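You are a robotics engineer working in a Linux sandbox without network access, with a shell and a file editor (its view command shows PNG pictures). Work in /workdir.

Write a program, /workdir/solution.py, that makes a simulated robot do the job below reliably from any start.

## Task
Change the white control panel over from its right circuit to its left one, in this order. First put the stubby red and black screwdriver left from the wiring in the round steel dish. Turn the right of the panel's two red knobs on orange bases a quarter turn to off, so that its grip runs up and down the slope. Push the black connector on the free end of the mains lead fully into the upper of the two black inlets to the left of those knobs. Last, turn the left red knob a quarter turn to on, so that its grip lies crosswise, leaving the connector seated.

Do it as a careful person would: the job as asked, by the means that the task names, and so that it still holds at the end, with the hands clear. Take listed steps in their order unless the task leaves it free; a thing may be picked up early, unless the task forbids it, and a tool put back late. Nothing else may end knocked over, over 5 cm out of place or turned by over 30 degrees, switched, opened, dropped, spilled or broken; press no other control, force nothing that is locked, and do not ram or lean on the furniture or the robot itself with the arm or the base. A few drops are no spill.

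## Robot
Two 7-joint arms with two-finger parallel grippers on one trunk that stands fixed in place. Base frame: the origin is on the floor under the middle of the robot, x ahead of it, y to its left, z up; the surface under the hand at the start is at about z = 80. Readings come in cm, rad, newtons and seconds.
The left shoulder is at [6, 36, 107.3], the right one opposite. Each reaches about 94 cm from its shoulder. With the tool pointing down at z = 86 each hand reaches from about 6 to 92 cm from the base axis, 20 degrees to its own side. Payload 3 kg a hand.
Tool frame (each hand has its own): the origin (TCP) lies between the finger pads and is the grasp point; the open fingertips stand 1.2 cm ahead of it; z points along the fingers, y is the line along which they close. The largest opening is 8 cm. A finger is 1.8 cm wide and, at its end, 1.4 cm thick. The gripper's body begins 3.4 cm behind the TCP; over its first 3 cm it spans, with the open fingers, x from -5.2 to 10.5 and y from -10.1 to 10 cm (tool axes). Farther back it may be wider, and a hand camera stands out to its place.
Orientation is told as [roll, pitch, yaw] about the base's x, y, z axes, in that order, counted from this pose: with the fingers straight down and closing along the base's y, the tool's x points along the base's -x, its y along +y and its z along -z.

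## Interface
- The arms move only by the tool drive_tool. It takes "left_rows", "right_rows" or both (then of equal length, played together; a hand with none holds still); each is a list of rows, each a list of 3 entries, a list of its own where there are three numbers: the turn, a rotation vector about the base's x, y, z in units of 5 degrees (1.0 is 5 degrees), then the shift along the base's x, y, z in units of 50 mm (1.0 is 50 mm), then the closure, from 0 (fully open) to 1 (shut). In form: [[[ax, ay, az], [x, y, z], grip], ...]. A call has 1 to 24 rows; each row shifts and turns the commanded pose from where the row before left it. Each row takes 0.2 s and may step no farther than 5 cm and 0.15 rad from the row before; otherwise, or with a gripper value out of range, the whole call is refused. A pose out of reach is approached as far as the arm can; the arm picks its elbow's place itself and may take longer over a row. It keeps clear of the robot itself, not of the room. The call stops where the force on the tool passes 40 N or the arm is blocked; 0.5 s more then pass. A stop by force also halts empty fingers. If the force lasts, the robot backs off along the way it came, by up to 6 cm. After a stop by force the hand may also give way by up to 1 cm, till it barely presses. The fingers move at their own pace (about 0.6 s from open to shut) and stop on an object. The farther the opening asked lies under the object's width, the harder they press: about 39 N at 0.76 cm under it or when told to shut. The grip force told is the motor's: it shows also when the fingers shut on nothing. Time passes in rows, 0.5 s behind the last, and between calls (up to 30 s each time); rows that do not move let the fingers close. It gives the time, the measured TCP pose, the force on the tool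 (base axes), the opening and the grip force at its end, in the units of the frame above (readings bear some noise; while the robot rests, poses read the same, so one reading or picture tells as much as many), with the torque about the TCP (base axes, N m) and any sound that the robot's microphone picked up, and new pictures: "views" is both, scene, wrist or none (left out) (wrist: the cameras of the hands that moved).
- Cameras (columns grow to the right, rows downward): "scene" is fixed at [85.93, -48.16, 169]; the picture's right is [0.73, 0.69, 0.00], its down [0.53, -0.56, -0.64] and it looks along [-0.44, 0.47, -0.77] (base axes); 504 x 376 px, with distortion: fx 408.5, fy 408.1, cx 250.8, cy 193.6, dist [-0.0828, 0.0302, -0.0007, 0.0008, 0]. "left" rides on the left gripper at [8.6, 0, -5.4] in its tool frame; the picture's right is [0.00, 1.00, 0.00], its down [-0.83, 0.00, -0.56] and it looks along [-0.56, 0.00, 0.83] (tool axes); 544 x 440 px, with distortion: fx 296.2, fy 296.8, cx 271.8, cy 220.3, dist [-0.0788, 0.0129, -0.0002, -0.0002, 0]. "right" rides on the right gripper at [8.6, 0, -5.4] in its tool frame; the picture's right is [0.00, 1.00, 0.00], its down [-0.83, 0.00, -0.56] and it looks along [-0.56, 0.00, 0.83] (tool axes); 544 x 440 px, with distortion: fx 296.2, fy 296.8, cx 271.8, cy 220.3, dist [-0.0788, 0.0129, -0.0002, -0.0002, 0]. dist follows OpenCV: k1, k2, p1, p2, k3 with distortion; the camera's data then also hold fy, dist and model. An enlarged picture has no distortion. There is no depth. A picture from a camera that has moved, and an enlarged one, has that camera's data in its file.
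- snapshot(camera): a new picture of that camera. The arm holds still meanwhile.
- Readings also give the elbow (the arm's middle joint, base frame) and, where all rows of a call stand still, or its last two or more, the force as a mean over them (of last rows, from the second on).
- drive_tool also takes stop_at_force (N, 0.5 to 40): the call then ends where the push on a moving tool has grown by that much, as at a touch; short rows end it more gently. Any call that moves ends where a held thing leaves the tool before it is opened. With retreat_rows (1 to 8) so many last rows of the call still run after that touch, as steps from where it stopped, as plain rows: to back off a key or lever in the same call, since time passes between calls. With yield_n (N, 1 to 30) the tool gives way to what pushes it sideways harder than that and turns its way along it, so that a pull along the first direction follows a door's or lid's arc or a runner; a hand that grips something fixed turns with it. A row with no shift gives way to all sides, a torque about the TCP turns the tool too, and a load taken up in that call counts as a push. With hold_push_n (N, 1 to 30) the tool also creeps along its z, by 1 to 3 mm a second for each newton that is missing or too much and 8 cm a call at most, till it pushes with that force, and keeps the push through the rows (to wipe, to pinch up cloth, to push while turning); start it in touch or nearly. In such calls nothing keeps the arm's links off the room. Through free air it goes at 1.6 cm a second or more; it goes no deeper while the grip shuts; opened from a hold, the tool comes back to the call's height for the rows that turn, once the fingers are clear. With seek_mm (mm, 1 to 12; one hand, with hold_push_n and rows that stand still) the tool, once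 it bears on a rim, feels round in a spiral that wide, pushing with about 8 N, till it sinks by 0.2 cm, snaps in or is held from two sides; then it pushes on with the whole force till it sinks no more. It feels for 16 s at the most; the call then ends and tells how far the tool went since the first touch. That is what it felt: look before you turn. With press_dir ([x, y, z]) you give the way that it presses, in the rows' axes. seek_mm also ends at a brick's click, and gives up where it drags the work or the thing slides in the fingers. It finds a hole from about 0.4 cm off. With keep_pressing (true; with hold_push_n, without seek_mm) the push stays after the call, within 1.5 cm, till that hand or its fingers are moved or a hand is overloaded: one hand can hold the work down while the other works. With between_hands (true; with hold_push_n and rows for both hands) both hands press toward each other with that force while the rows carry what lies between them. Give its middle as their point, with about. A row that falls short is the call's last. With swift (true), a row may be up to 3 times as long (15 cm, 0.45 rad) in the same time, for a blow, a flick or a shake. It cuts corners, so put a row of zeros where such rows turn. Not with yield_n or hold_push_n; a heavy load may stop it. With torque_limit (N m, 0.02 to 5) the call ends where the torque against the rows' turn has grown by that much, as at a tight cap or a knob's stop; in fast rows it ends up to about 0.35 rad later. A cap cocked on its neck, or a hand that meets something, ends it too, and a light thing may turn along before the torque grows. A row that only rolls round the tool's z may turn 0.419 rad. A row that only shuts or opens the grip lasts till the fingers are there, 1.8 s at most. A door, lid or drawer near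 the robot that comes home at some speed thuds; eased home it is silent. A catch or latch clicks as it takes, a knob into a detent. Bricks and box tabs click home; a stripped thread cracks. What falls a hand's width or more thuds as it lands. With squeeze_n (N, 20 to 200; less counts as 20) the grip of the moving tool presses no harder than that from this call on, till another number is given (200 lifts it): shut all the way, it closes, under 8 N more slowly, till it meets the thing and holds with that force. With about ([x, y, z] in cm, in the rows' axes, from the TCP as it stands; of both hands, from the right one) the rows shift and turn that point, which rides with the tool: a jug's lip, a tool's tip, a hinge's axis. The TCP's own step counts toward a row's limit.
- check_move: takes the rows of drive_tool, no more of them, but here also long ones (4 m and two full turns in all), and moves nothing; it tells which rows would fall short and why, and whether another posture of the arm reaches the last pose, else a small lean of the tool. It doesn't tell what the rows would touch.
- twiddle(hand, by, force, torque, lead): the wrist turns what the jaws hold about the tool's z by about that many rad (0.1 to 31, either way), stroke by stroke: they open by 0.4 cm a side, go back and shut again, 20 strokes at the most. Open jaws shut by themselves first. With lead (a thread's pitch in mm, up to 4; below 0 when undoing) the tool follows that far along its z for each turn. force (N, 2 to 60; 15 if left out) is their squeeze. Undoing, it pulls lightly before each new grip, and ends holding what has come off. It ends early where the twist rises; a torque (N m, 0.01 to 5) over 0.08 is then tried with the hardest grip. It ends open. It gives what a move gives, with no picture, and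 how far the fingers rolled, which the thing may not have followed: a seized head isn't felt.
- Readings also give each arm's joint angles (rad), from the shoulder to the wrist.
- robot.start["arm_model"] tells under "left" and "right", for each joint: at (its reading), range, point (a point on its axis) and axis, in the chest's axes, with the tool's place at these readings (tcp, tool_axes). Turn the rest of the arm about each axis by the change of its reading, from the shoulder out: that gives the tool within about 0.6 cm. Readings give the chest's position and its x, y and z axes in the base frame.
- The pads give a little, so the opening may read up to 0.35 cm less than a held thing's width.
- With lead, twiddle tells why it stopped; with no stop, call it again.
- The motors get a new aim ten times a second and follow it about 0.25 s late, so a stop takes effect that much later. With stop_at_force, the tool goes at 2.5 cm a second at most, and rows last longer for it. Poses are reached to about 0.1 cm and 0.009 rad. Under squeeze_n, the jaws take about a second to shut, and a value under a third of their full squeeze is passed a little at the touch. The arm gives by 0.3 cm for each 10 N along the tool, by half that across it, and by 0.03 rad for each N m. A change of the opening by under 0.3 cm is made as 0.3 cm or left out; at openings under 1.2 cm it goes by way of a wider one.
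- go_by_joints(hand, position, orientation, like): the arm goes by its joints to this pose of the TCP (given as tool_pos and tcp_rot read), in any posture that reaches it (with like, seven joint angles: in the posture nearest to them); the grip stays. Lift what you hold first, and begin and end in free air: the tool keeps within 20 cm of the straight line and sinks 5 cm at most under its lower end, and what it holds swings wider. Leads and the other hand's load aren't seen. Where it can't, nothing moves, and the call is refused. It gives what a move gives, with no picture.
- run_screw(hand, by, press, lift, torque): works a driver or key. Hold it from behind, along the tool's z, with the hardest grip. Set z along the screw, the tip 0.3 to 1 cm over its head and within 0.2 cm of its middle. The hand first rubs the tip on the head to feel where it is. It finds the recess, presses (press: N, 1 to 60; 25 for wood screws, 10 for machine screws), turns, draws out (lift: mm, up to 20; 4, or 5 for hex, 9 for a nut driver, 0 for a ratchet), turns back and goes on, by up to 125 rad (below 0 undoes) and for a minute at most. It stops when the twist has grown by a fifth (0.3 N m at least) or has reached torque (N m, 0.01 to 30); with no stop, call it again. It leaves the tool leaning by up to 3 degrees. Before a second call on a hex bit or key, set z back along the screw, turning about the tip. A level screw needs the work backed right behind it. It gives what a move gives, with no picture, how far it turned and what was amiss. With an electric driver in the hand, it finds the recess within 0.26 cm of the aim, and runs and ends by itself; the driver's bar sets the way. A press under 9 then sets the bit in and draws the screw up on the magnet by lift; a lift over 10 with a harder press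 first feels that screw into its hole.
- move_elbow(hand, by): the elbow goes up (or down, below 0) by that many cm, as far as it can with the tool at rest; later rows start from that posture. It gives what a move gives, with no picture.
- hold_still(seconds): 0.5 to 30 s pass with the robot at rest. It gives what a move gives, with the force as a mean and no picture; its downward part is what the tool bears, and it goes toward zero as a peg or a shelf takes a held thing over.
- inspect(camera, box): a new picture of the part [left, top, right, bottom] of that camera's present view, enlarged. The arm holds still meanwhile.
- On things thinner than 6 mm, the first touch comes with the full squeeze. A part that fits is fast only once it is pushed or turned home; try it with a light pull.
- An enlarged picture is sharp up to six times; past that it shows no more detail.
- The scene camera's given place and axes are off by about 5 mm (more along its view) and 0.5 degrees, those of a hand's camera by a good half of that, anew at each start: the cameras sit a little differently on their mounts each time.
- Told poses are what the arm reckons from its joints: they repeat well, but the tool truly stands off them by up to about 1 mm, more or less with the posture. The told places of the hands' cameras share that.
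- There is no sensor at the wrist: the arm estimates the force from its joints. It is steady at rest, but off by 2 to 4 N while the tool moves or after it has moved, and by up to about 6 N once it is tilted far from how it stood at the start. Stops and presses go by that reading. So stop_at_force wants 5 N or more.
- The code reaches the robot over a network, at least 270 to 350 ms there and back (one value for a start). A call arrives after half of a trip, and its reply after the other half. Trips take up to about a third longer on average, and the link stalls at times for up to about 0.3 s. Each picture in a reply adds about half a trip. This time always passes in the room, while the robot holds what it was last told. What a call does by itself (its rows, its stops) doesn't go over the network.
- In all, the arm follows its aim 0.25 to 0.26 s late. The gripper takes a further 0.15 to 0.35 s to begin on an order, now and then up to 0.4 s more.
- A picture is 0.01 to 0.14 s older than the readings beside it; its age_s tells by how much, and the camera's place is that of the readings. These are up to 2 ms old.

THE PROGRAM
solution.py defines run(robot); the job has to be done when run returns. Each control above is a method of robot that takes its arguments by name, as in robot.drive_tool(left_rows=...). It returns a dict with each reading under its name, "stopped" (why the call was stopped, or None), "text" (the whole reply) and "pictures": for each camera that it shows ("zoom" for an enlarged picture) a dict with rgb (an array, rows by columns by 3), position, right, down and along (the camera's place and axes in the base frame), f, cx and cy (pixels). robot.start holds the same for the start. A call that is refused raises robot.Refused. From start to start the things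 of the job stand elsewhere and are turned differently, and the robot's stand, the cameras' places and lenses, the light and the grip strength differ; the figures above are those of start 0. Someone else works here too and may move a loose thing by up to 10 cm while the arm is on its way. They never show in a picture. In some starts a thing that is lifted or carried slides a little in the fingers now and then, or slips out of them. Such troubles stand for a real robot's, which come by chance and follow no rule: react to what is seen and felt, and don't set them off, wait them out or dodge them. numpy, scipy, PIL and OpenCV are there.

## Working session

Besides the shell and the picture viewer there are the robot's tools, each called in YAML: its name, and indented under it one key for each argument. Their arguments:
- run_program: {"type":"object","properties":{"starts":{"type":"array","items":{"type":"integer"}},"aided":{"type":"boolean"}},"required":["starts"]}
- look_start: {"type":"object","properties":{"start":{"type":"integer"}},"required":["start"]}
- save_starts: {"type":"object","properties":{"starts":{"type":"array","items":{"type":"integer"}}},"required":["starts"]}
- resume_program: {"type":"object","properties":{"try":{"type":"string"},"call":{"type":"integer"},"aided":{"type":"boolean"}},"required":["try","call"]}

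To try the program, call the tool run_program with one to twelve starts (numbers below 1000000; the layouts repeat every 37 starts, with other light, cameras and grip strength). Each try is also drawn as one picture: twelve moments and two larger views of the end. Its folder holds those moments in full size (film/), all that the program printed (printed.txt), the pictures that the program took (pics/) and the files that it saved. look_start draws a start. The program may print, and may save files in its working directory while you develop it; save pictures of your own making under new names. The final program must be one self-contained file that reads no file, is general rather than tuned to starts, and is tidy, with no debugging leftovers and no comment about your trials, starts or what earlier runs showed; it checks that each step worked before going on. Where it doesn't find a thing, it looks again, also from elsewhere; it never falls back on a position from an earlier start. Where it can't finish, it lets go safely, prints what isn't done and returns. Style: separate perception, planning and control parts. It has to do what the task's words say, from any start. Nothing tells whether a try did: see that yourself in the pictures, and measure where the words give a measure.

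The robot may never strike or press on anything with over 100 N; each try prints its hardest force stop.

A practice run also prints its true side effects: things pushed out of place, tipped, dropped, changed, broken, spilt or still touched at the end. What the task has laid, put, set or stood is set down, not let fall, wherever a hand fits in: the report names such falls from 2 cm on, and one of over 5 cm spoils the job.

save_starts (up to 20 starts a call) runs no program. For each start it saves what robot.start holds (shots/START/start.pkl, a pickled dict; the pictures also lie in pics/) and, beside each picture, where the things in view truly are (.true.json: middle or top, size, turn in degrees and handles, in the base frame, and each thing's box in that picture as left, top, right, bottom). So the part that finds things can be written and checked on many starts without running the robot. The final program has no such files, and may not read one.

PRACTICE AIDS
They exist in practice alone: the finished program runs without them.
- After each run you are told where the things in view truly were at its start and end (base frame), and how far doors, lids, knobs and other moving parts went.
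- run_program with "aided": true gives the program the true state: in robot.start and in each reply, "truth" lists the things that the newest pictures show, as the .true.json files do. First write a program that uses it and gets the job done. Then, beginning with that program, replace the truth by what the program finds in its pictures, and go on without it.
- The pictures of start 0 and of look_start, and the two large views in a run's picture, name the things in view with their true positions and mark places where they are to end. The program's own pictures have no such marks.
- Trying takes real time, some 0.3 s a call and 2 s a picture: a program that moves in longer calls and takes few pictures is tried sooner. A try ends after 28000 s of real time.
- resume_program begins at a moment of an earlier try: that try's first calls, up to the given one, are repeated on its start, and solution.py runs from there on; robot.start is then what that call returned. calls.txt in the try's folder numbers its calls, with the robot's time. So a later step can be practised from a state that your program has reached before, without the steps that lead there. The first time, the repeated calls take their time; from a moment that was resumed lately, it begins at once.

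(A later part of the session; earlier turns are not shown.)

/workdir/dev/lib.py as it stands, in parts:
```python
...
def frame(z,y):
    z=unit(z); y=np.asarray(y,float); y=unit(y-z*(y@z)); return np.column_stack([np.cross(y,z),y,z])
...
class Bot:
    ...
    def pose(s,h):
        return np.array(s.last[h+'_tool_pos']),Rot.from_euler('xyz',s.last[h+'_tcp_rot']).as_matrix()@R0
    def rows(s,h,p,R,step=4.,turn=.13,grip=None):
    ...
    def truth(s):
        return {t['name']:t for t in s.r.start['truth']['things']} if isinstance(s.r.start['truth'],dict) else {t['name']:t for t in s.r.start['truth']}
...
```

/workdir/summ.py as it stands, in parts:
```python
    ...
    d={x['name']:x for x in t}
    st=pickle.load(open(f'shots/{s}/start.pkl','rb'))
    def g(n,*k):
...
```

View /workdir/viz/m.png

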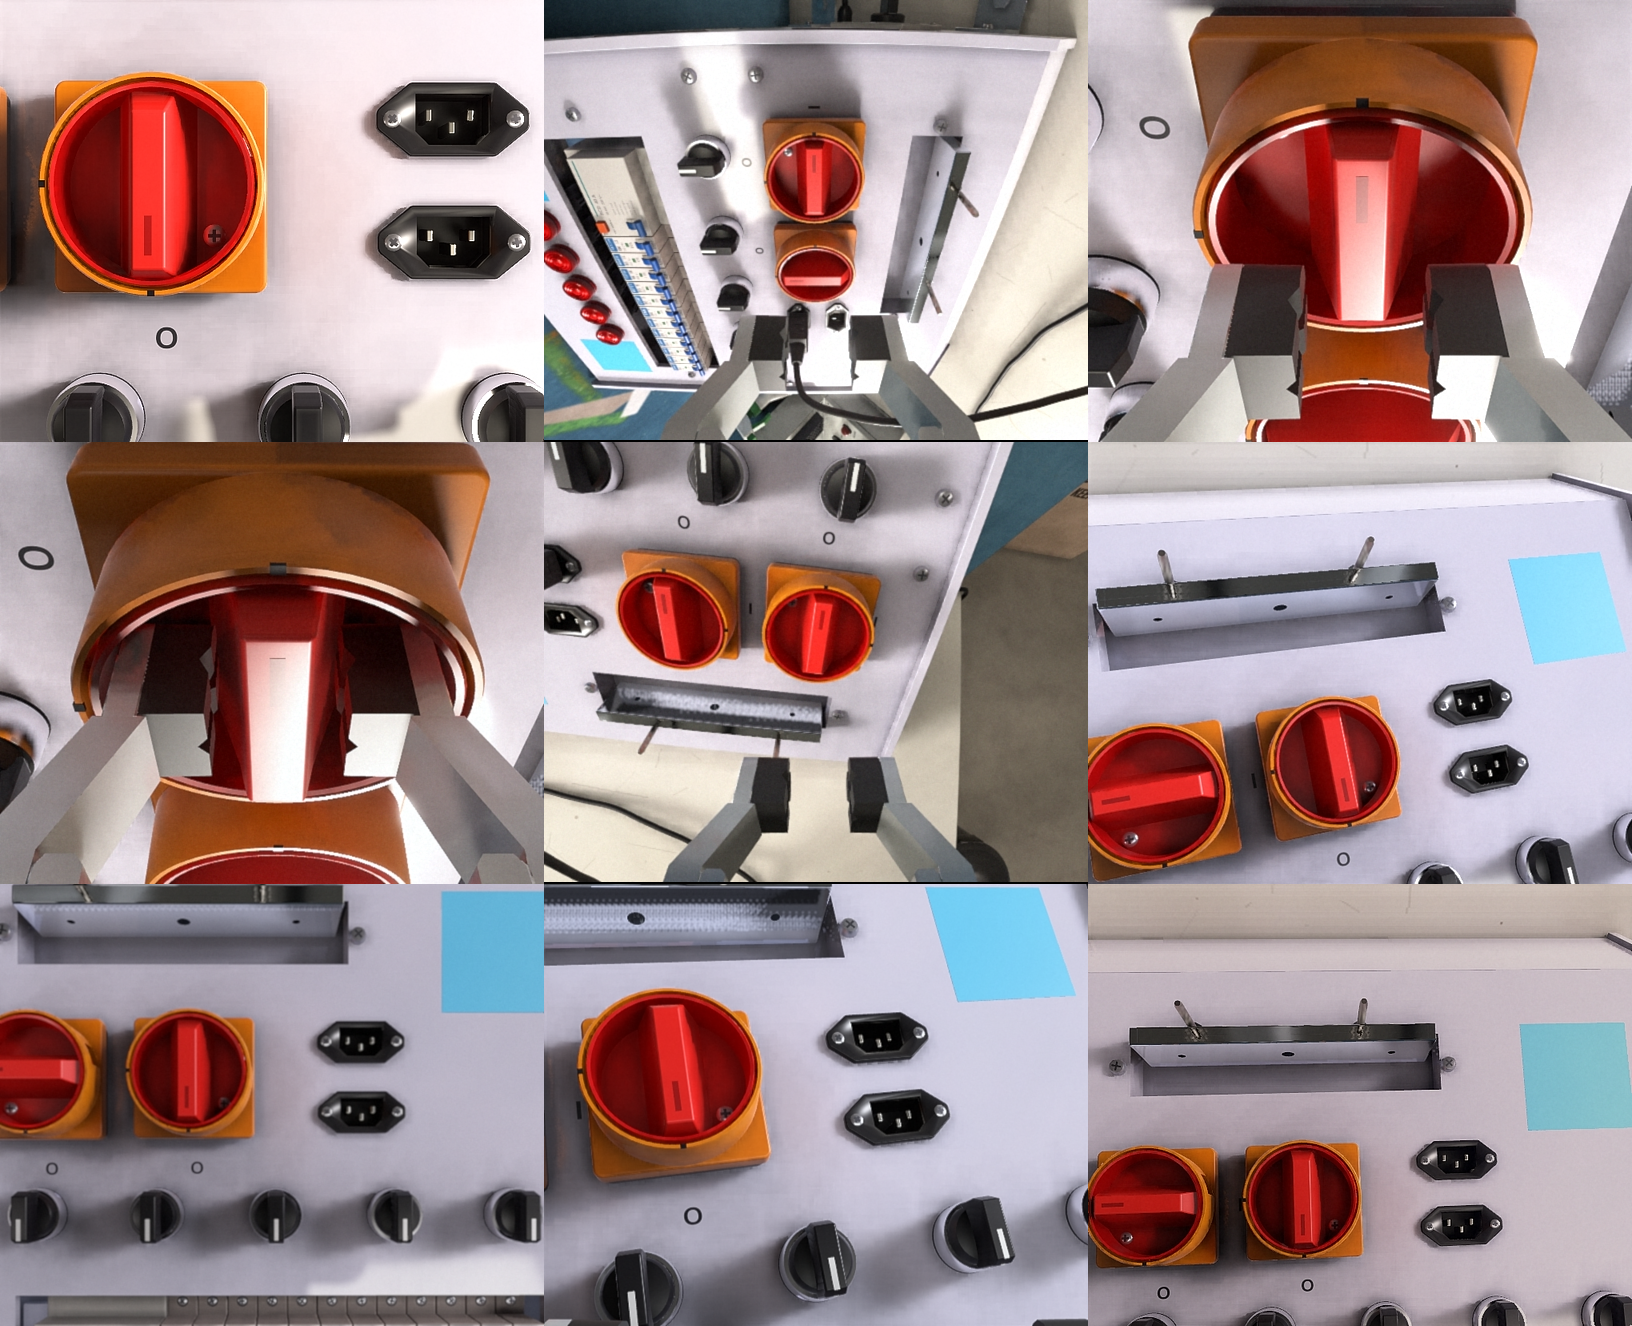

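```bash
mkdir -p /workdir/src; cd /workdir; cat > src/a_geometry.py <<'EOF'
"""Changes the control panel over from its right circuit to its left one.

Lengths are in cm and angles in degrees, joint angles excepted. A pose is a 4 x 4 matrix, in the base frame
unless it is said otherwise. The parts are: geometry, models, perception, planning, control and the job.
"""
import itertools
from collections import namedtuple
from functools import cached_property

import cv2
import numpy as np
from scipy.ndimage import gaussian_filter1d, map_coordinates
from scipy.spatial.transform import Rotation

HANDS = ("left", "right")
SIDE = {"left": 1, "right": -1}
OTHER = {"left": "right", "right": "left"}


class Setback(Exception):
    """A step did not come off; it may be tried again."""


# ---------------------------------------------------------------------------------------------------------------
# Geometry
# ---------------------------------------------------------------------------------------------------------------

X, Y, Z = np.eye(3)


def unit(vector):
    vector = np.asarray(vector, float)
    return vector / np.linalg.norm(vector, axis=-1, keepdims=True)


def make_pose(position, axes=np.eye(3)):
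    """The pose, or the stack of poses, with this origin and these axes as columns."""
    position, axes = np.asarray(position, float), np.asarray(axes, float)
    pose = np.zeros(np.broadcast_shapes(position.shape[:-1], axes.shape[:-2]) + (4, 4))
    pose[..., :3, :3], pose[..., :3, 3], pose[..., 3, 3] = axes, position, 1.0
    return pose


def shift(x=0.0, y=0.0, z=0.0):
    return make_pose(np.stack(np.broadcast_arrays(x, y, z), axis=-1))


def turn(axis, degrees):
    vectors = np.multiply.outer(np.radians(degrees), axis)
    return make_pose(np.zeros(3), Rotation.from_rotvec(vectors).as_matrix())


def nudge(steps):
    """The pose, or poses, of a shift (first three numbers) and a rotation vector in degrees (last three)."""
    steps = np.asarray(steps, float)
    return make_pose(steps[..., :3], Rotation.from_rotvec(steps[..., 3:], degrees=True).as_matrix())


def facing(position, z, y):
    """The pose whose z axis is z and whose y axis is as near to y as that allows."""
    z = unit(z)
    x = unit(np.cross(y, z))
    return make_pose(position, np.column_stack([x, np.cross(z, x), z]))


def origin(pose):
    return pose[..., :3, 3]


def inverse(pose):
    return np.linalg.inv(pose)


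def apply(pose, points):
    """Points (M x 3) moved by one pose (M x 3) or by a stack of poses (... x M x 3)."""
    return np.asarray(points) @ np.swapaxes(pose[..., :3, :3], -1, -2) + pose[..., None, :3, 3]


def rotation_between(start, end):
    """The rotation vector (rad, base axes) that takes the axes of start to those of end."""
    change = end[..., :3, :3] @ np.swapaxes(start[..., :3, :3], -1, -2)
    return Rotation.from_matrix(change.reshape(-1, 3, 3)).as_rotvec().reshape(change.shape[:-1])


def gap(first, second):
    """The distance and the angle between two poses."""
    return (np.linalg.norm(origin(first) - origin(second), axis=-1),
            np.degrees(np.linalg.norm(rotation_between(first, second), axis=-1)))


def blend(start, end, share):
    """The pose that share of the way along the straight move from start to end."""
    axes = Rotation.from_rotvec(share * rotation_between(start, end)).as_matrix() @ start[..., :3, :3]
    return make_pose(origin(start) + share * (origin(end) - origin(start)), axes)


def grid(*values):
    return np.array(list(itertools.product(*values)), float)


def circle(radius, count=32):
    angles = np.linspace(0, 2 * np.pi, count, endpoint=False)
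    return radius * np.column_stack([np.cos(angles), np.sin(angles)])


def prism(section, *stations):
    """The corners of a section in y and z, repeated at each of the given x."""
    return np.array([(x, y, z) for x in stations for y, z in section], float)


def cone(*stations):
    """The corners of a solid of revolution about x, from pairs of x and radius."""
    return np.vstack([prism(circle(radius, 16), x) for x, radius in stations])

EOF
cat > src/c_vision.py <<'EOF'
# ---------------------------------------------------------------------------------------------------------------
# Perception: pictures and model fitting
# ---------------------------------------------------------------------------------------------------------------

Outline = namedtuple("Outline", "points normals tones")
Fit = namedtuple("Fit", "pose support edges")


def ramp(values, low, high):
    return np.clip((values - low) / (high - low), 0.0, 1.0)


class View:
    """A picture, the pose of its camera (x right, y down, z along) and the solids that may hide things in it."""

    def __init__(self, picture, camera, obstacles=()):
        self.rgb = np.asarray(picture["rgb"], np.float32)
        self.shape = self.rgb.shape[:2]
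        self.camera, self.obstacles = camera, obstacles
        self.focal = np.array([picture["f"], picture.get("fy", picture["f"])])
        self.centre = np.array([picture["cx"], picture["cy"]])
        self.distortion = np.array(picture.get("dist", np.zeros(5)), float)

    def project(self, points):
        """The pixels of base-frame points; those outside the lens's field land far off the picture."""
        local = (points - origin(self.camera)) @ self.camera[:3, :3]
        x, y = np.moveaxis(np.clip(local[..., :2] / np.maximum(local[..., 2:], 1e-3), -20, 20), -1, 0)
        k1, k2, p1, p2, k3 = self.distortion
        r2 = np.minimum(x * x + y * y, 2.5)
        radial = 1 + r2 * (k1 + r2 * (k2 + r2 * k3))
        bent = np.stack([x * radial + 2 * p1 * x * y + p2 * (r2 + 2 * x * x),
                         y * radial + 2 * p2 * x * y + p1 * (r2 + 2 * y * y)], axis=-1)
        return bent * self.focal + self.centre

    def on_level(self, pixels, height):
        """Where the rays through these pixels meet a level plane; rays that miss it are left out."""
        flat = ((np.asarray(pixels, float) - self.centre) / self.focal).reshape(-1, 1, 2)
        flat = cv2.undistortPoints(flat, np.eye(3), self.distortion).reshape(-1, 2)
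        rays = np.column_stack([flat, np.ones(len(flat))]) @ self.camera[:3, :3].T
        rays = rays[rays[:, 2] < -0.1]
        return origin(self.camera) + rays * (height - self.camera[2, 3]) / rays[:, 2:]

    def pixels_per_cm(self, point):
        return self.focal[0] / np.linalg.norm(point - origin(self.camera))

    def cover(self, solids):
        """The mask of convex solids, each given by its corners in the base frame."""
        mask = np.zeros(self.shape, np.uint8)
        for corners in solids:
            ahead = corners[(corners - origin(self.camera)) @ self.camera[:3, 2] > 0.5]
            if len(ahead) >= 3:
                cv2.fillConvexPoly(mask, cv2.convexHull(np.round(self.project(ahead)).astype(np.int32)), 1)
        return mask

    @cached_property
    def clear(self):
        """The mask of what no obstacle hides."""
        return 1 - cv2.dilate(self.cover(self.obstacles), np.ones((5, 5), np.uint8))

    @cached_property
    def tones(self):
        """Maps of how dark and how coloured each pixel is, free of the camera's exposure and colour cast."""
        rgb = cv2.GaussianBlur(self.rgb, (0, 0), 0.7)
        samples = rgb[::3, ::3].reshape(-1, 3)
        low, high = samples.min(axis=1), samples.max(axis=1)
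        pale = samples[low >= np.percentile(low, 70)]
        white = np.median(pale, axis=0) + 1.0
        red, green, blue = np.moveaxis(rgb / white, -1, 0)
        redness = (red - green) / (red + green + 0.1)
        yellowness = (green - blue) / (green + blue + 0.1)
        warmth = (red - blue) / (red + blue + 0.1)
        return {"dark": 1 - green,
                "black": 1 - ramp(np.maximum(red, green), 0.35, 0.6),
                "warm": warmth,
                "cold": -2 * warmth * ramp(blue, 0.4, 0.7),
                "red": ramp(redness, 0.15, 0.4) * (1 - ramp(yellowness, 0.15, 0.35)),
                "orange": ramp(warmth, 0.25, 0.45) * ramp(yellowness, 0.15, 0.35)}

    def read(self, image, pixels):
        """The image's values at the nearest pixels; zero off the picture."""
        columns, rows = np.moveaxis(np.round(pixels).astype(int), -1, 0)
        inside = (columns >= 0) & (columns < self.shape[1]) & (rows >= 0) & (rows < self.shape[0])
        return image[np.where(inside, rows, 0), np.where(inside, columns, 0)] * inside

    def outline(self, model, pose, spacing=4.0):
        """The visible outline of a model: points in the model's frame, outward picture normals and tones."""
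        points, normals, tones = [], [], []
        for tone, solids in model.items():
            union = self.cover([apply(pose, corners) for corners in solids])
            for corners in solids:
                pixels = self.project(apply(pose, corners))
                ring = cv2.convexHull(pixels.astype(np.float32), returnPoints=False).ravel()
                ring = np.append(ring, ring[0])
                sides = np.diff(pixels[ring], axis=0)
                way = np.append(0, np.cumsum(np.linalg.norm(sides, axis=1)))
                stops = np.arange(spacing / 2, min(way[-1], 4000), spacing)
                along = unit(sides[np.searchsorted(way, stops) - 1])
                rim = np.column_stack([np.interp(stops, way, values) for values in corners[ring].T])
                outward = along[:, ::-1] * (1, -1)
                beyond = self.project(apply(pose, rim)) + 2.5 * outward
                seen = (self.read(self.clear, beyond) > 0) & (self.read(union, beyond) == 0)
                points.append(rim[seen])
                normals.append(outward[seen])
                tones += [tone] * seen.sum()
        return Outline(np.vstack(points), np.vstack(normals), np.array(tones))

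    def edges(self, outline, pixels, reach):
        """How far out along each normal the outline's tone falls off, and how sharply it does."""
        offsets = np.arange(-reach - 3, reach + 3.1, 0.5)
        probes = pixels[:, None] + offsets[:, None] * outline.normals[:, None]
        profiles = np.zeros(probes.shape[:2])
        for tone in set(outline.tones):
            rows = outline.tones == tone
            profiles[rows] = map_coordinates(self.tones[tone], probes[rows].T[::-1], order=1, mode="nearest").T
        falls = -gaussian_filter1d(profiles, 2.0, axis=1, order=1) * 2 * self.read(self.clear, probes)
        peaks = (falls[:, 1:-1] >= falls[:, :-2]) & (falls[:, 1:-1] > falls[:, 2:])
        nearness = np.exp(-0.5 * (offsets[1:-1] / reach) ** 2) * (np.abs(offsets[1:-1]) <= reach)
        merit = falls[:, 1:-1] * peaks * nearness
        best, rows = merit.argmax(axis=1) + 1, np.arange(len(pixels))
        before, peak, after = (falls[rows, best + step] for step in (-1, 0, 1))
        fraction = np.clip(0.5 * (before - after) / np.minimum(before - 2 * peak + after, -1e-9), -1, 1)
        return offsets[best] + 0.5 * fraction, peak * (merit.max(axis=1) > 0)


def fit_outline(views, model, pose, spread, reach):
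    """Moves a model until its outline lies on the edges in the views.

    spread tells how far the pose may be off along and about each of the model's axes; edges are sought within
    reach (cm) at first. The support is the share of the visible outline that ends up on an edge.
    """
    spread, steps, start = np.asarray(spread, float), np.zeros(6), pose
    support = edges = 0
    for narrowing in (1.0, 1.0, 0.7, 0.5, 0.35, 0.25, 0.15, 0.1):
        slopes, misses, weights, hits = [np.diag(1 / spread)], [-steps / spread], [np.ones(6)], [[]]
        for view in views:
            outline = view.outline(model, pose)
            if not len(outline.points):
                continue
            scale = view.pixels_per_cm(apply(pose, outline.points).mean(axis=0))
            window = np.ceil(np.clip(reach * narrowing * scale, 3, 40))
            pixels = view.project(apply(pose, outline.points))
            offsets, sharpness = view.edges(outline, pixels, window)
            moved = view.project(apply(start @ nudge(steps + 0.01 * np.eye(6)), outline.points))
            noise = max(0.7, 0.03 * scale)
            slopes.append(np.einsum("kmi,mi->mk", moved - pixels, outline.normals) / 0.01 / noise)
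            misses.append(offsets / noise)
            weights.append(0.2 * ramp(sharpness, 0.01, 0.05) / (1 + (offsets / max(noise, window / 3)) ** 2) ** 2)
            hits.append((sharpness > 0.015) & (np.abs(offsets) < 2 * noise))
        slope, miss, weight, hit = (np.concatenate(part) for part in (slopes, misses, weights, hits))
        steps = steps + np.linalg.solve(slope.T * weight @ slope, slope.T * weight @ miss)
        pose, support, edges = start @ nudge(steps), hit.sum() / max(len(hit), 1), len(hit)
    return Fit(pose, support, edges)


def best_shift(view, model, pose, shifts, band):
    """Of the poses pose @ shifts, the one at which the tones inside the outline most exceed those outside."""
    outline = view.outline(model, pose)
    pixels = view.project(apply(pose @ shifts, outline.points))
    step = band * view.pixels_per_cm(apply(pose, outline.points).mean(axis=0)) * outline.normals
    contrast = np.zeros(len(shifts))
    for tone in set(outline.tones):
        rows = outline.tones == tone
        inside, outside = (view.read(view.tones[tone], pixels[:, rows] + sign * step[rows]) for sign in (-1, 1))
        contrast += np.clip(inside - outside, -0.3, 0.3).sum(axis=1)
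    return pose @ shifts[contrast.argmax()]

EOF
cat > dev/padfit.py <<'EOF'
import pickle,sys,glob
exec(open('src/a_geometry.py').read()); exec(open('src/c_vision.py').read())
np.set_printoptions(suppress=True,linewidth=150,precision=3)
CAMERA=facing([8.6,0,-5.4],[-0.563,0,0.8264],np.cross([-0.563,0,0.8264],Y))
def pads(width,d):
    out=[]
    for s in (1,-1):
        w=width/2
        prof=[(0.9,-0.6),(0.9,d['t1']),(d['t2'],1.2)]
        top=np.array([(x,s*(w+y),z) for x,z in prof for y in (0.0,d['th'])])
        rear=np.array([(x,s*(w+y),-0.6) for x,ys in ((0.9,(0,d['r1'])),(-0.9,(0,d['r2']))) for y in ys])
        inner=np.array([(x*k,s*w,z) for x,z in prof for k in (1,-1)])
        out+=[top,rear,inner]
    return {'dark':[apply(inverse(CAMERA),p) for p in out]}
D=dict(t1=0.8,t2=0.5,th=1.0,r1=0.87,r2=0.87)
def draw(view,model,pose,k=3,box=None):
    im=cv2.resize(view.rgb[...,::-1].astype(np.uint8),None,fx=k,fy=k,interpolation=cv2.INTER_CUBIC)
    o=view.outline(model,pose,2.0)
    for p in view.project(apply(pose,o.points)): cv2.circle(im,(int((p[0]+.5)*k),int((p[1]+.5)*k)),1,(0,255,0),-1)
    if box: im=im[box[1]*k:box[3]*k,box[0]*k:box[2]*k]
    return im
if __name__=='__main__':
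    ims=[]
    for s in (0,4,13):
        for h in HANDS:
            p,st=pickle.load(open(f'runs/010_start{s}/survey_{h}.pkl','rb'))
            v=View(p,np.eye(4)); m=pads(8.0,D); a=np.arange(-.8,.81,.1)
            P=best_shift(v,m,np.eye(4),make_pose(grid(a,a,a[::2])),0.12)
            f=fit_outline([v],m,P,[.3,.3,.3,.3,.3,.3],0.2)
            print(s,h,origin(P),origin(f.pose),np.degrees(rotation_between(np.eye(4),f.pose)),f.support,f.edges)
            ims.append(draw(v,m,f.pose,4,(70,290,480,410)))
    cv2.imwrite('viz/m.png',np.vstack(ims[:4]))
EOF
python dev/padfit.py
```

```text
0 left [-0.1 -0.   0.2] [-0.13   0.004  0.18 ] [ 0.014 -0.054 -0.062] 0.7787610619469026 113
0 right [ 0.1  0.1 -0.4] [ 0.119  0.158 -0.344] [ 0.021 -0.047 -0.043] 0.7583333333333333 120
4 left [-0.1  0.2  0.4] [-0.1    0.193  0.5  ] [ 0.033 -0.008  0.053] 0.8363636363636363 110
4 right [-0.   0.2 -0. ] [ 0.018  0.223 -0.06 ] [ 0.005 -0.003  0.024] 0.7913043478260869 115
13 left [-0.3 -0.   0.4] [-0.322 -0.077  0.364] [ 0.031 -0.011  0.047] 0.8230088495575221 113
13 right [-0.1 -0.   0.4] [-0.093 -0.014  0.342] [ 0.024 -0.008  0.036] 0.7027027027027027 111
```

View /workdir/viz/m.png

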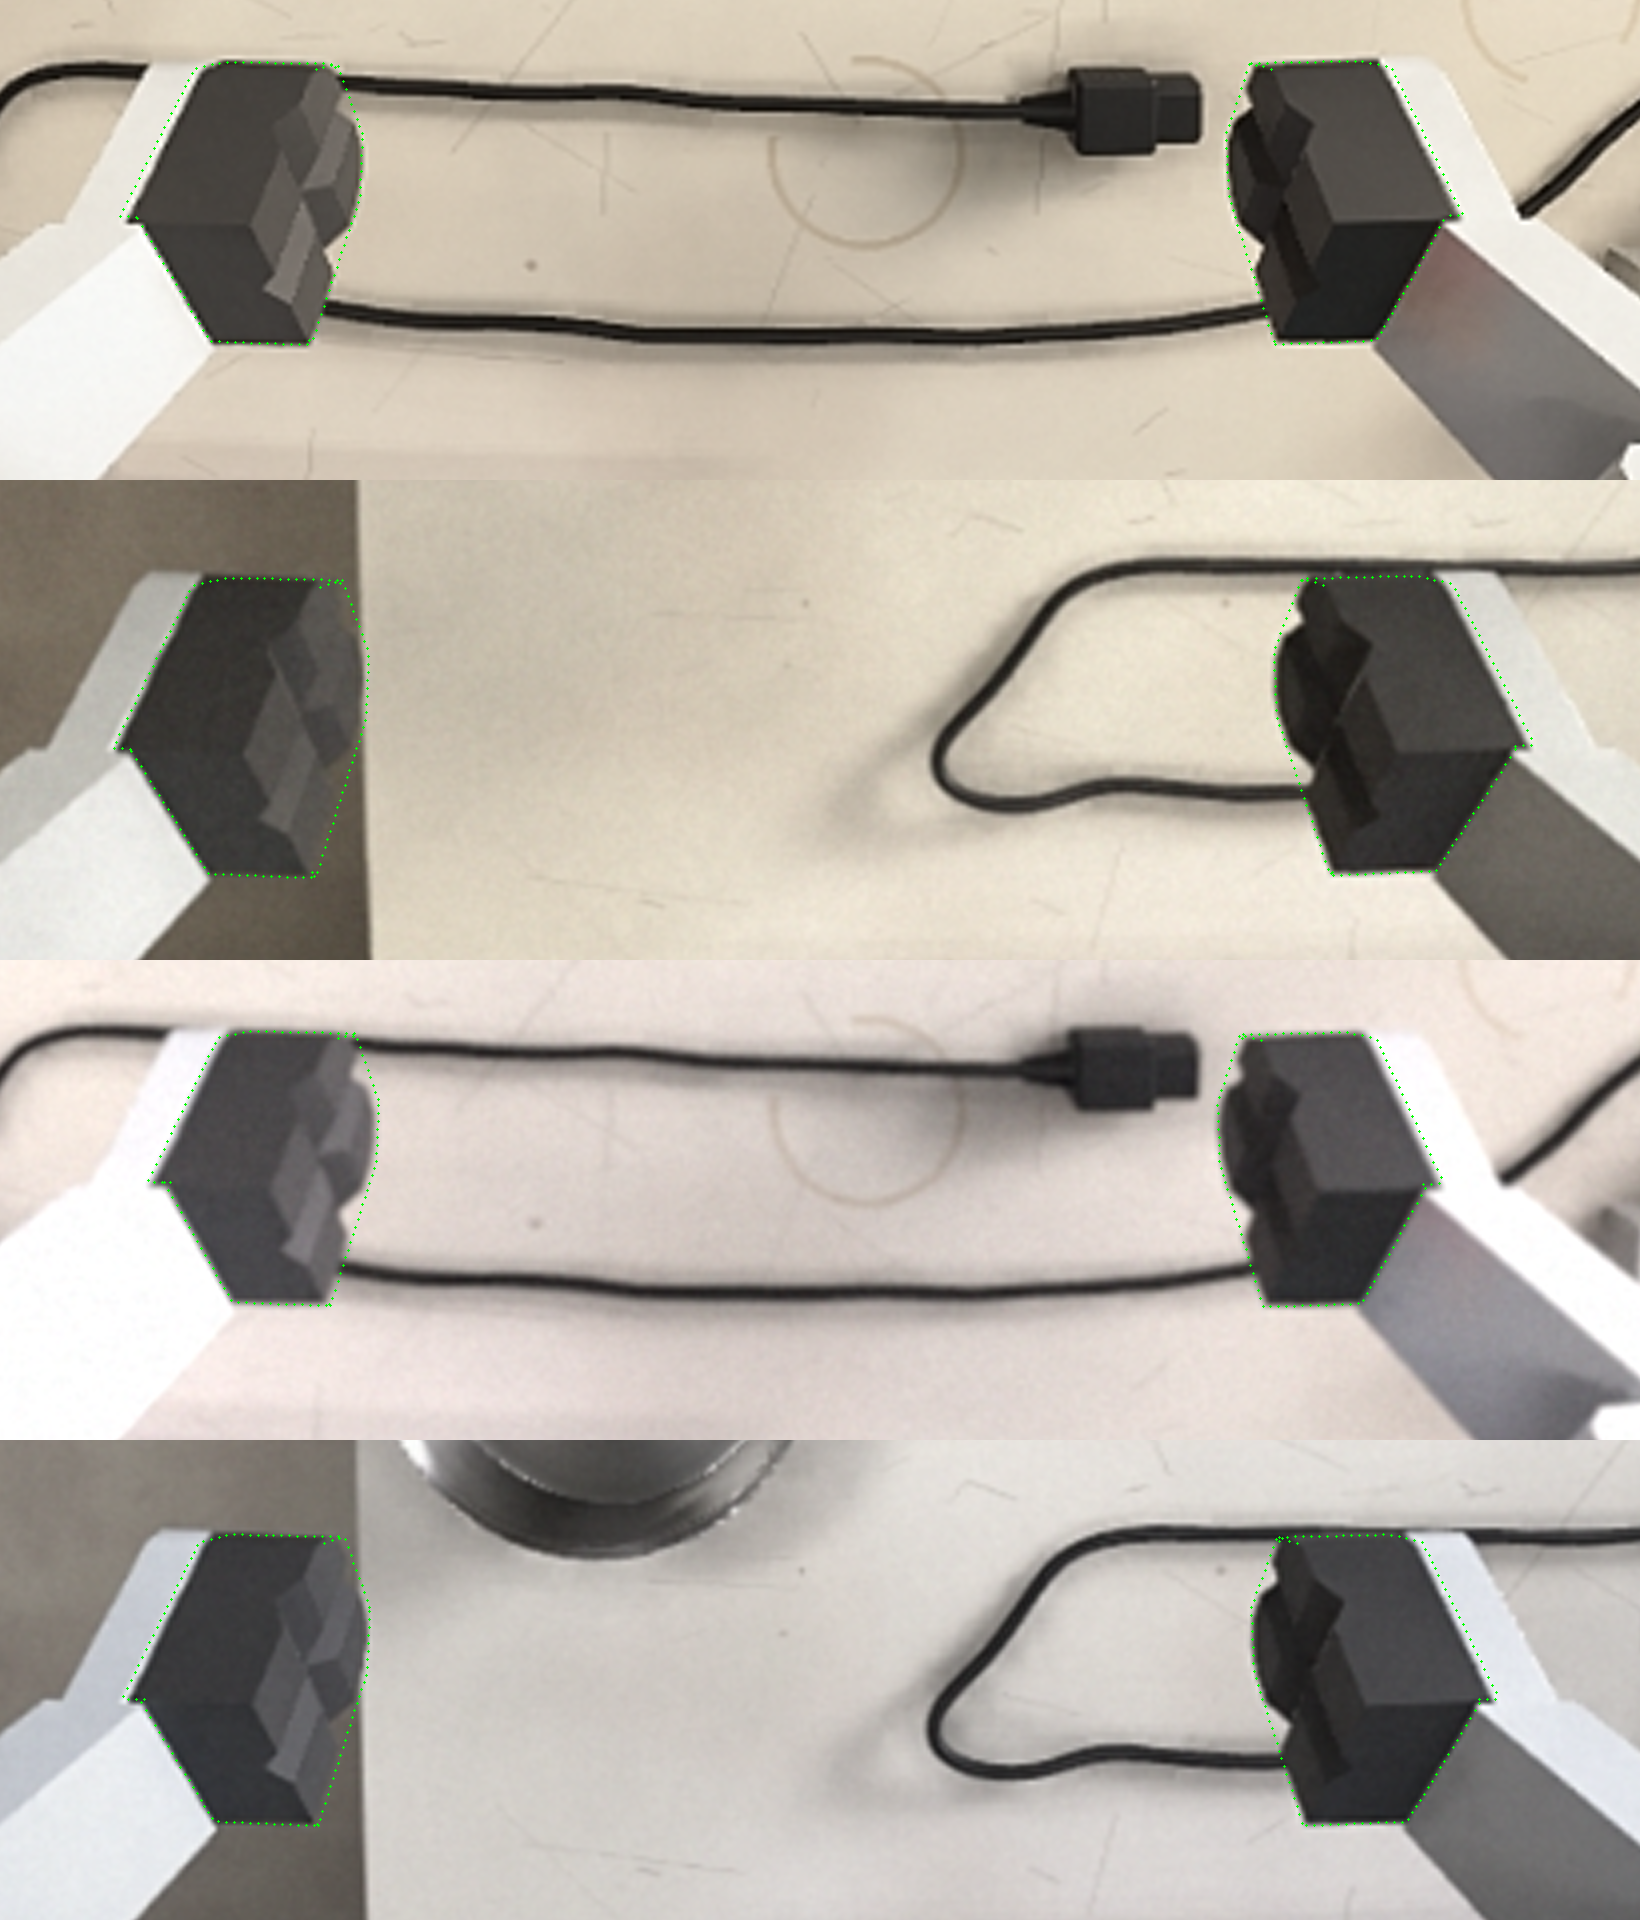

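```bash
cd /workdir; cat > dev/padfit2.py <<'EOF'
exec(open('dev/padfit.py').read().split("if __name__")[0])
from scipy.optimize import minimize
a=np.arange(-.8,.81,.1); S=make_pose(grid(a,a,a[::2]))
V=[]
for s in (0,4,8,13,16,22):
    for h in HANDS:
        p,st=pickle.load(open(f'runs/010_start{s}/survey_{h}.pkl','rb'))
        v=View(p,np.eye(4)); m=pads(8.0,D)
        V.append([v,fit_outline([v],m,best_shift(v,m,np.eye(4),S,0.12),[.3]*6,0.2).pose])
def cost(d):
    m=pads(8.0,d); c=[]
    for v,P in V:
        P=fit_outline([v],m,P,[.3]*6,0.1).pose
        o=v.outline(m,P,2.0); off,sh=v.edges(o,v.project(apply(P,o.points)),4)
        c.append(np.mean(1-np.exp(-off**2/1.5)*(sh>0.015)))
    return np.mean(c)
d=dict(D)
for step in (0.04,0.02,0.01):
  for it in range(2):
    for k in d:
        best=cost(d)
        for sg in (1,-1):
            while True:
                e=dict(d); e[k]=round(e[k]+sg*step,3); c=cost(e)
                if c<best: best,d=c,e
                else: break
    print(step,d,best)
m=pads(8.0,d); res=[]
for s in range(37):
    st=pickle.load(open(f'shots/{s}/start.pkl','rb'))
    for h in HANDS:
        v=View(st['pictures'][h],np.eye(4))
        f=fit_outline([v],m,best_shift(v,m,np.eye(4),S,0.12),[.3]*6,0.2)
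        res.append(np.r_[origin(f.pose),f.support])
res=np.array(res); print(res.mean(0),res.std(0),np.median(res,0),res.min(0),res.max(0))
for i,s in enumerate((0,4,8,13,16,22)):
    for j in range(2):
        v,P=V[2*i+j]; f=fit_outline([v],m,P,[.3]*6,0.1); print(s,j,res[2*s+j],origin(f.pose)-res[2*s+j][:3],round(f.support,2))
EOF
time python dev/padfit2.py
```

```text
0.04 {'t1': 0.6, 't2': 0.54, 'th': 0.96, 'r1': 0.87, 'r2': 0.87} 0.3089629300188291
0.04 {'t1': 0.76, 't2': 0.5, 'th': 0.92, 'r1': 0.83, 'r2': 0.83} 0.23700521350956394
0.02 {'t1': 0.84, 't2': 0.5, 'th': 0.9, 'r1': 0.83, 'r2': 0.81} 0.2074895197807813
0.02 {'t1': 0.86, 't2': 0.44, 'th': 0.9, 'r1': 0.85, 'r2': 0.83} 0.20053151574660955
0.01 {'t1': 0.87, 't2': 0.44, 'th': 0.9, 'r1': 0.83, 'r2': 0.83} 0.1968934714294022
0.01 {'t1': 0.87, 't2': 0.44, 'th': 0.9, 'r1': 0.83, 'r2': 0.83} 0.1968934714294022
[ 0.017 -0.043  0.058  0.762] [0.185 0.163 0.37  0.106] [ 0.007 -0.049  0.074  0.795] [-0.346 -0.363 -0.813  0.44 ] [0.47  0.384 0.813 0.948]
0 0 [-0.123 -0.023  0.115  0.835] [0.006 0.002 0.   ] 0.94
0 1 [ 0.096  0.1   -0.433  0.695] [0.012 0.01  0.002] 0.8
4 0 [-0.105  0.157  0.414  0.817] [0.007 0.001 0.001] 0.92
4 1 [ 0.017  0.187 -0.129  0.709] [ 0.002 -0.003 -0.001] 0.8
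8 0 [-0.094 -0.197 -0.177  0.843] [0.004 0.006 0.002] 0.93
8 1 [0.129 0.02  0.278 0.739] [ 0.001  0.007 -0.003] 0.89
13 0 [-0.328 -0.112  0.286  0.836] [ 0.009  0.006 -0.004] 0.93
13 1 [-0.115 -0.051  0.251  0.661] [ 0.003  0.002 -0.008] 0.92
16 0 [-0.236 -0.004 -0.268  0.805] [0.003 0.007 0.   ] 0.91
16 1 [-0.158  0.301 -0.144  0.858] [ 0.005  0.003 -0.004] 0.85
22 0 [-0.24  -0.024 -0.294  0.853] [ 0.011  0.002 -0.002] 0.91
22 1 [ 0.378 -0.166  0.296  0.559] [-0.082 -0.04  -0.146] 0.93
real	1m28.313s
user	1m25.462s
sys	0m2.929s
```

```bash
cd /workdir; cat > dev/common.py <<'EOF'
exec(open('dev/padfit.py').read().split("if __name__")[0])
from scipy.optimize import least_squares
D=dict(t1=0.87,t2=0.44,th=0.9,r1=0.83,r2=0.83)
_a=np.arange(-.8,.81,.1); S=make_pose(grid(_a,_a,_a[::2]))
_m={}
def mount(s,h):
    if (s,h) not in _m:
        p,st=pickle.load(open(f'runs/010_start{s}/survey_{h}.pkl','rb'))
        v=View(p,np.eye(4)); m=pads(8.0,D)
        _m[s,h]=CAMERA@inverse(fit_outline([v],m,best_shift(v,m,np.eye(4),S,0.12),[.3]*6,0.2).pose)
    return _m[s,h]
def boxs(x,y,z): return grid(x,y,z)
def fingers(w):
    out=[]
    for s in (1,-1):
        out+=[grid((-.9,.9),(s*w/2,s*(w/2+1.45)),(-.6,1.2)),np.vstack([grid((-.9,.9),(s*(w/2+.8),s*(w/2+1.45)),(-.6,)),grid((-1,1),(s*(w/2+1.2),s*(w/2+2.9)),(-3.7,))])]
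    return out
def load(f,s):
    p,st=pickle.load(open(f,'rb'))
    h=min(HANDS,key=lambda h:np.linalg.norm(np.array(st[h+'_tool_pos'])-p['position']))
    R=np.column_stack([p['right'],p['down'],p['along']])@CAMERA[:3,:3].T
    U,_,Vt=np.linalg.svd(R); T=make_pose(st[h+'_tool_pos'],U@Vt)
    return View(p,T@mount(s,h),[apply(T,c) for c in fingers(st[h+'_width'])])
def sdist(view,solids,pose,q):
    best=np.full(len(q),1e9)
    for c in solids:
        px=view.project(apply(pose,c)); r=cv2.convexHull(px.astype(np.float32),returnPoints=False).ravel()
        a=px[r]; e=np.roll(a,-1,0)-a; L=np.linalg.norm(e,axis=1); a,e=a[L>1e-3],e[L>1e-3]; nrm=unit(e)[:,::-1]*(1,-1)
        best=np.minimum(best,(q@nrm.T-(a*nrm).sum(1)).max(1))
    return best
def fit_dims(groups,build,dims,spread,reaches=(0.4,0.3,0.2,0.1,0.06)):
    keys=list(dims); x=np.r_[[dims[k] for k in keys],np.zeros(6*len(groups))]; n=len(keys); x0=x.copy()
    for reach in reaches:
        m=build(dict(zip(keys,x))); T=[]
        for g,(views,P0) in enumerate(groups):
            P=P0@nudge(x[n+6*g:n+6*g+6])
            for v in views:
                o=v.outline(m,P,6.0); sc=v.pixels_per_cm(origin(P)); px=v.project(apply(P,o.points))
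                off,sh=v.edges(o,px,np.ceil(max(3,reach*sc))); q=px+off[:,None]*o.normals
                for t in m:
                    k=(o.tones==t)&(sh>0.02)
                    if k.any(): T.append((g,v,t,q[k],max(0.7,0.02*sc)))
        def res(x):
            m=build(dict(zip(keys,x))); Ps=[P0@nudge(x[n+6*g:n+6*g+6]) for g,(_,P0) in enumerate(groups)]
            return np.concatenate([sdist(v,m[t],Ps[g],q)/nz for g,v,t,q,nz in T]+[x[n:]/np.tile(spread,len(groups)),(x[:n]-x0[:n])/0.5])
        r=least_squares(res,x,loss='cauchy',f_scale=1+reach*5,diff_step=None,max_nfev=6,x_scale=0.1); x=r.x
        print(reach,round(np.median(np.abs(r.fun)),3),{k:round(float(v),2) for k,v in zip(keys,x)},flush=True)
    print(x[n:].reshape(-1,6))
    return dict(zip(keys,x)),[P0@nudge(x[n+6*g:n+6*g+6]) for g,(_,P0) in enumerate(groups)]
EOF
cat > dev/panelfit.py <<'EOF'
exec(open('dev/common.py').read())
def mirror(pts): return [(a*y,b*z) for y,z in pts for a in(1,-1) for b in (1,-1)]
def build(d):
    fl=np.array(mirror([(d['fl'],d['ft']),(d['fa'],d['fh'])]))
    ks=[np.array([d['k1'],d['kz']]),np.array([d['k2'],d['kz']])]
    sq=np.array(mirror([(d['b'],d['b']-.15),(d['b']-.15,d['b'])]))
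    return {'dark':[prism(fl,0,d['surf']),prism(fl+(0,d['low']),0,d['surf'])],
            'warm':[p for k in ks for p in (prism(sq+k,d['b0'],d['b1']),prism(circle(d['ro'])+k,d['b1'],d['top']))],
            'red':[prism(circle(d['ri'])+k,d['rtop']) for k in ks],
            'cold':[prism(grid((d['sy0'],d['sy1']),(d['sz0'],d['sz1'])),d['surf'])]}
dims=dict(fl=2.5,ft=.25,fa=1.4,fh=1.17,surf=0.3,low=-4.0,k1=-9.4,k2=-17.7,kz=-1.75,b=3.25,b0=0.1,b1=-1.0,ro=3.2,top=-3.3,ri=2.95,rtop=-3.3,sy0=4.6,sy1=11.4,sz0=-12.6,sz1=-5.6)
groups=[]
for s in (0,4,8,13,16,22):
    T=pickle.load(open(f'runs/010_start{s}/truth.pkl','rb'))
    P=make_pose(T['upper power inlet']['centre'])@turn(Y,46)@shift(-1.25)
    vs=[load(f'runs/010_start{s}/panel{k}z.pkl',s) for k in range(3)]
    if s==0: vs+=[load(f,0) for f in ('runs/004_start0/a_inlet.pkl','runs/004_start0/b_knob_z.pkl','runs/009_start0/k3.pkl','runs/009_start0/k1.pkl')]
    groups.append((vs,P))
cv2.imwrite('viz/m2.png',draw(groups[0][0][0],build(dims),groups[0][1],2))
d,Ps=fit_dims(groups,build,dims,[.15,.15,.15,.2,.2,.2],(0.6,0.4,0.2,0.1))
ims=[draw(groups[g][0][k],build(d),Ps[g],1.5) for g,k in ((0,4),(0,5),(0,6),(2,2),(3,1),(4,0))]
ims=[i[:655,:816] for i in ims]
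cv2.imwrite('viz/m.png',np.vstack([np.hstack(ims[k:k+2]) for k in (0,2,4)]))
EOF
time python dev/panelfit.py
```

```text
0.6 1.233 {'fl': 2.48, 'ft': 0.26, 'fa': 1.4, 'fh': 1.18, 'surf': 0.27, 'low': -3.94, 'k1': -9.41, 'k2': -17.62, 'kz': -1.69, 'b': 3.21, 'b0': -0.12, 'b1': -1.16, 'ro': 3.13, 'top': -3.01, 'ri': 2.9, 'rtop': -2.93, 'sy0': 4.61, 'sy1': 11.49, 'sz0': -12.61, 'sz1': -5.69}
0.4 0.964 {'fl': 2.48, 'ft': 0.32, 'fa': 1.4, 'fh': 1.2, 'surf': 0.18, 'low': -4.0, 'k1': -9.37, 'k2': -17.61, 'kz': -1.78, 'b': 3.22, 'b0': -0.28, 'b1': -1.12, 'ro': 3.2, 'top': -2.78, 'ri': 2.92, 'rtop': -2.94, 'sy0': 4.76, 'sy1': 11.75, 'sz0': -12.69, 'sz1': -5.72}
0.2 0.927 {'fl': 2.49, 'ft': 0.3, 'fa': 1.39, 'fh': 1.21, 'surf': 0.18, 'low': -4.01, 'k1': -9.37, 'k2': -17.63, 'kz': -1.78, 'b': 3.23, 'b0': -0.29, 'b1': -1.1, 'ro': 3.2, 'top': -2.79, 'ri': 2.92, 'rtop': -2.93, 'sy0': 4.75, 'sy1': 11.74, 'sz0': -12.69, 'sz1': -5.72}
0.1 0.855 {'fl': 2.49, 'ft': 0.31, 'fa': 1.38, 'fh': 1.21, 'surf': 0.19, 'low': -4.01, 'k1': -9.37, 'k2': -17.63, 'kz': -1.78, 'b': 3.24, 'b0': -0.26, 'b1': -1.08, 'ro': 3.19, 'top': -2.8, 'ri': 2.92, 'rtop': -2.92, 'sy0': 4.75, 'sy1': 11.74, 'sz0': -12.7, 'sz1': -5.72}
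[[ 0.23  -0.084 -0.004 -0.341  0.113 -0.331]
 [ 0.204 -0.068  0.122 -0.301 -0.193 -0.257]
 [ 0.22   0.012  0.023 -0.342 -0.133 -0.137]
 [ 0.195 -0.141  0.025 -0.388 -0.217 -0.765]
 [ 0.192 -0.206  0.273 -0.178 -0.527 -0.674]
 [ 0.24  -0.083  0.049 -0.409  0.188 -0.539]]
real	1m4.350s
user	1m2.481s
sys	0m4.007s
```

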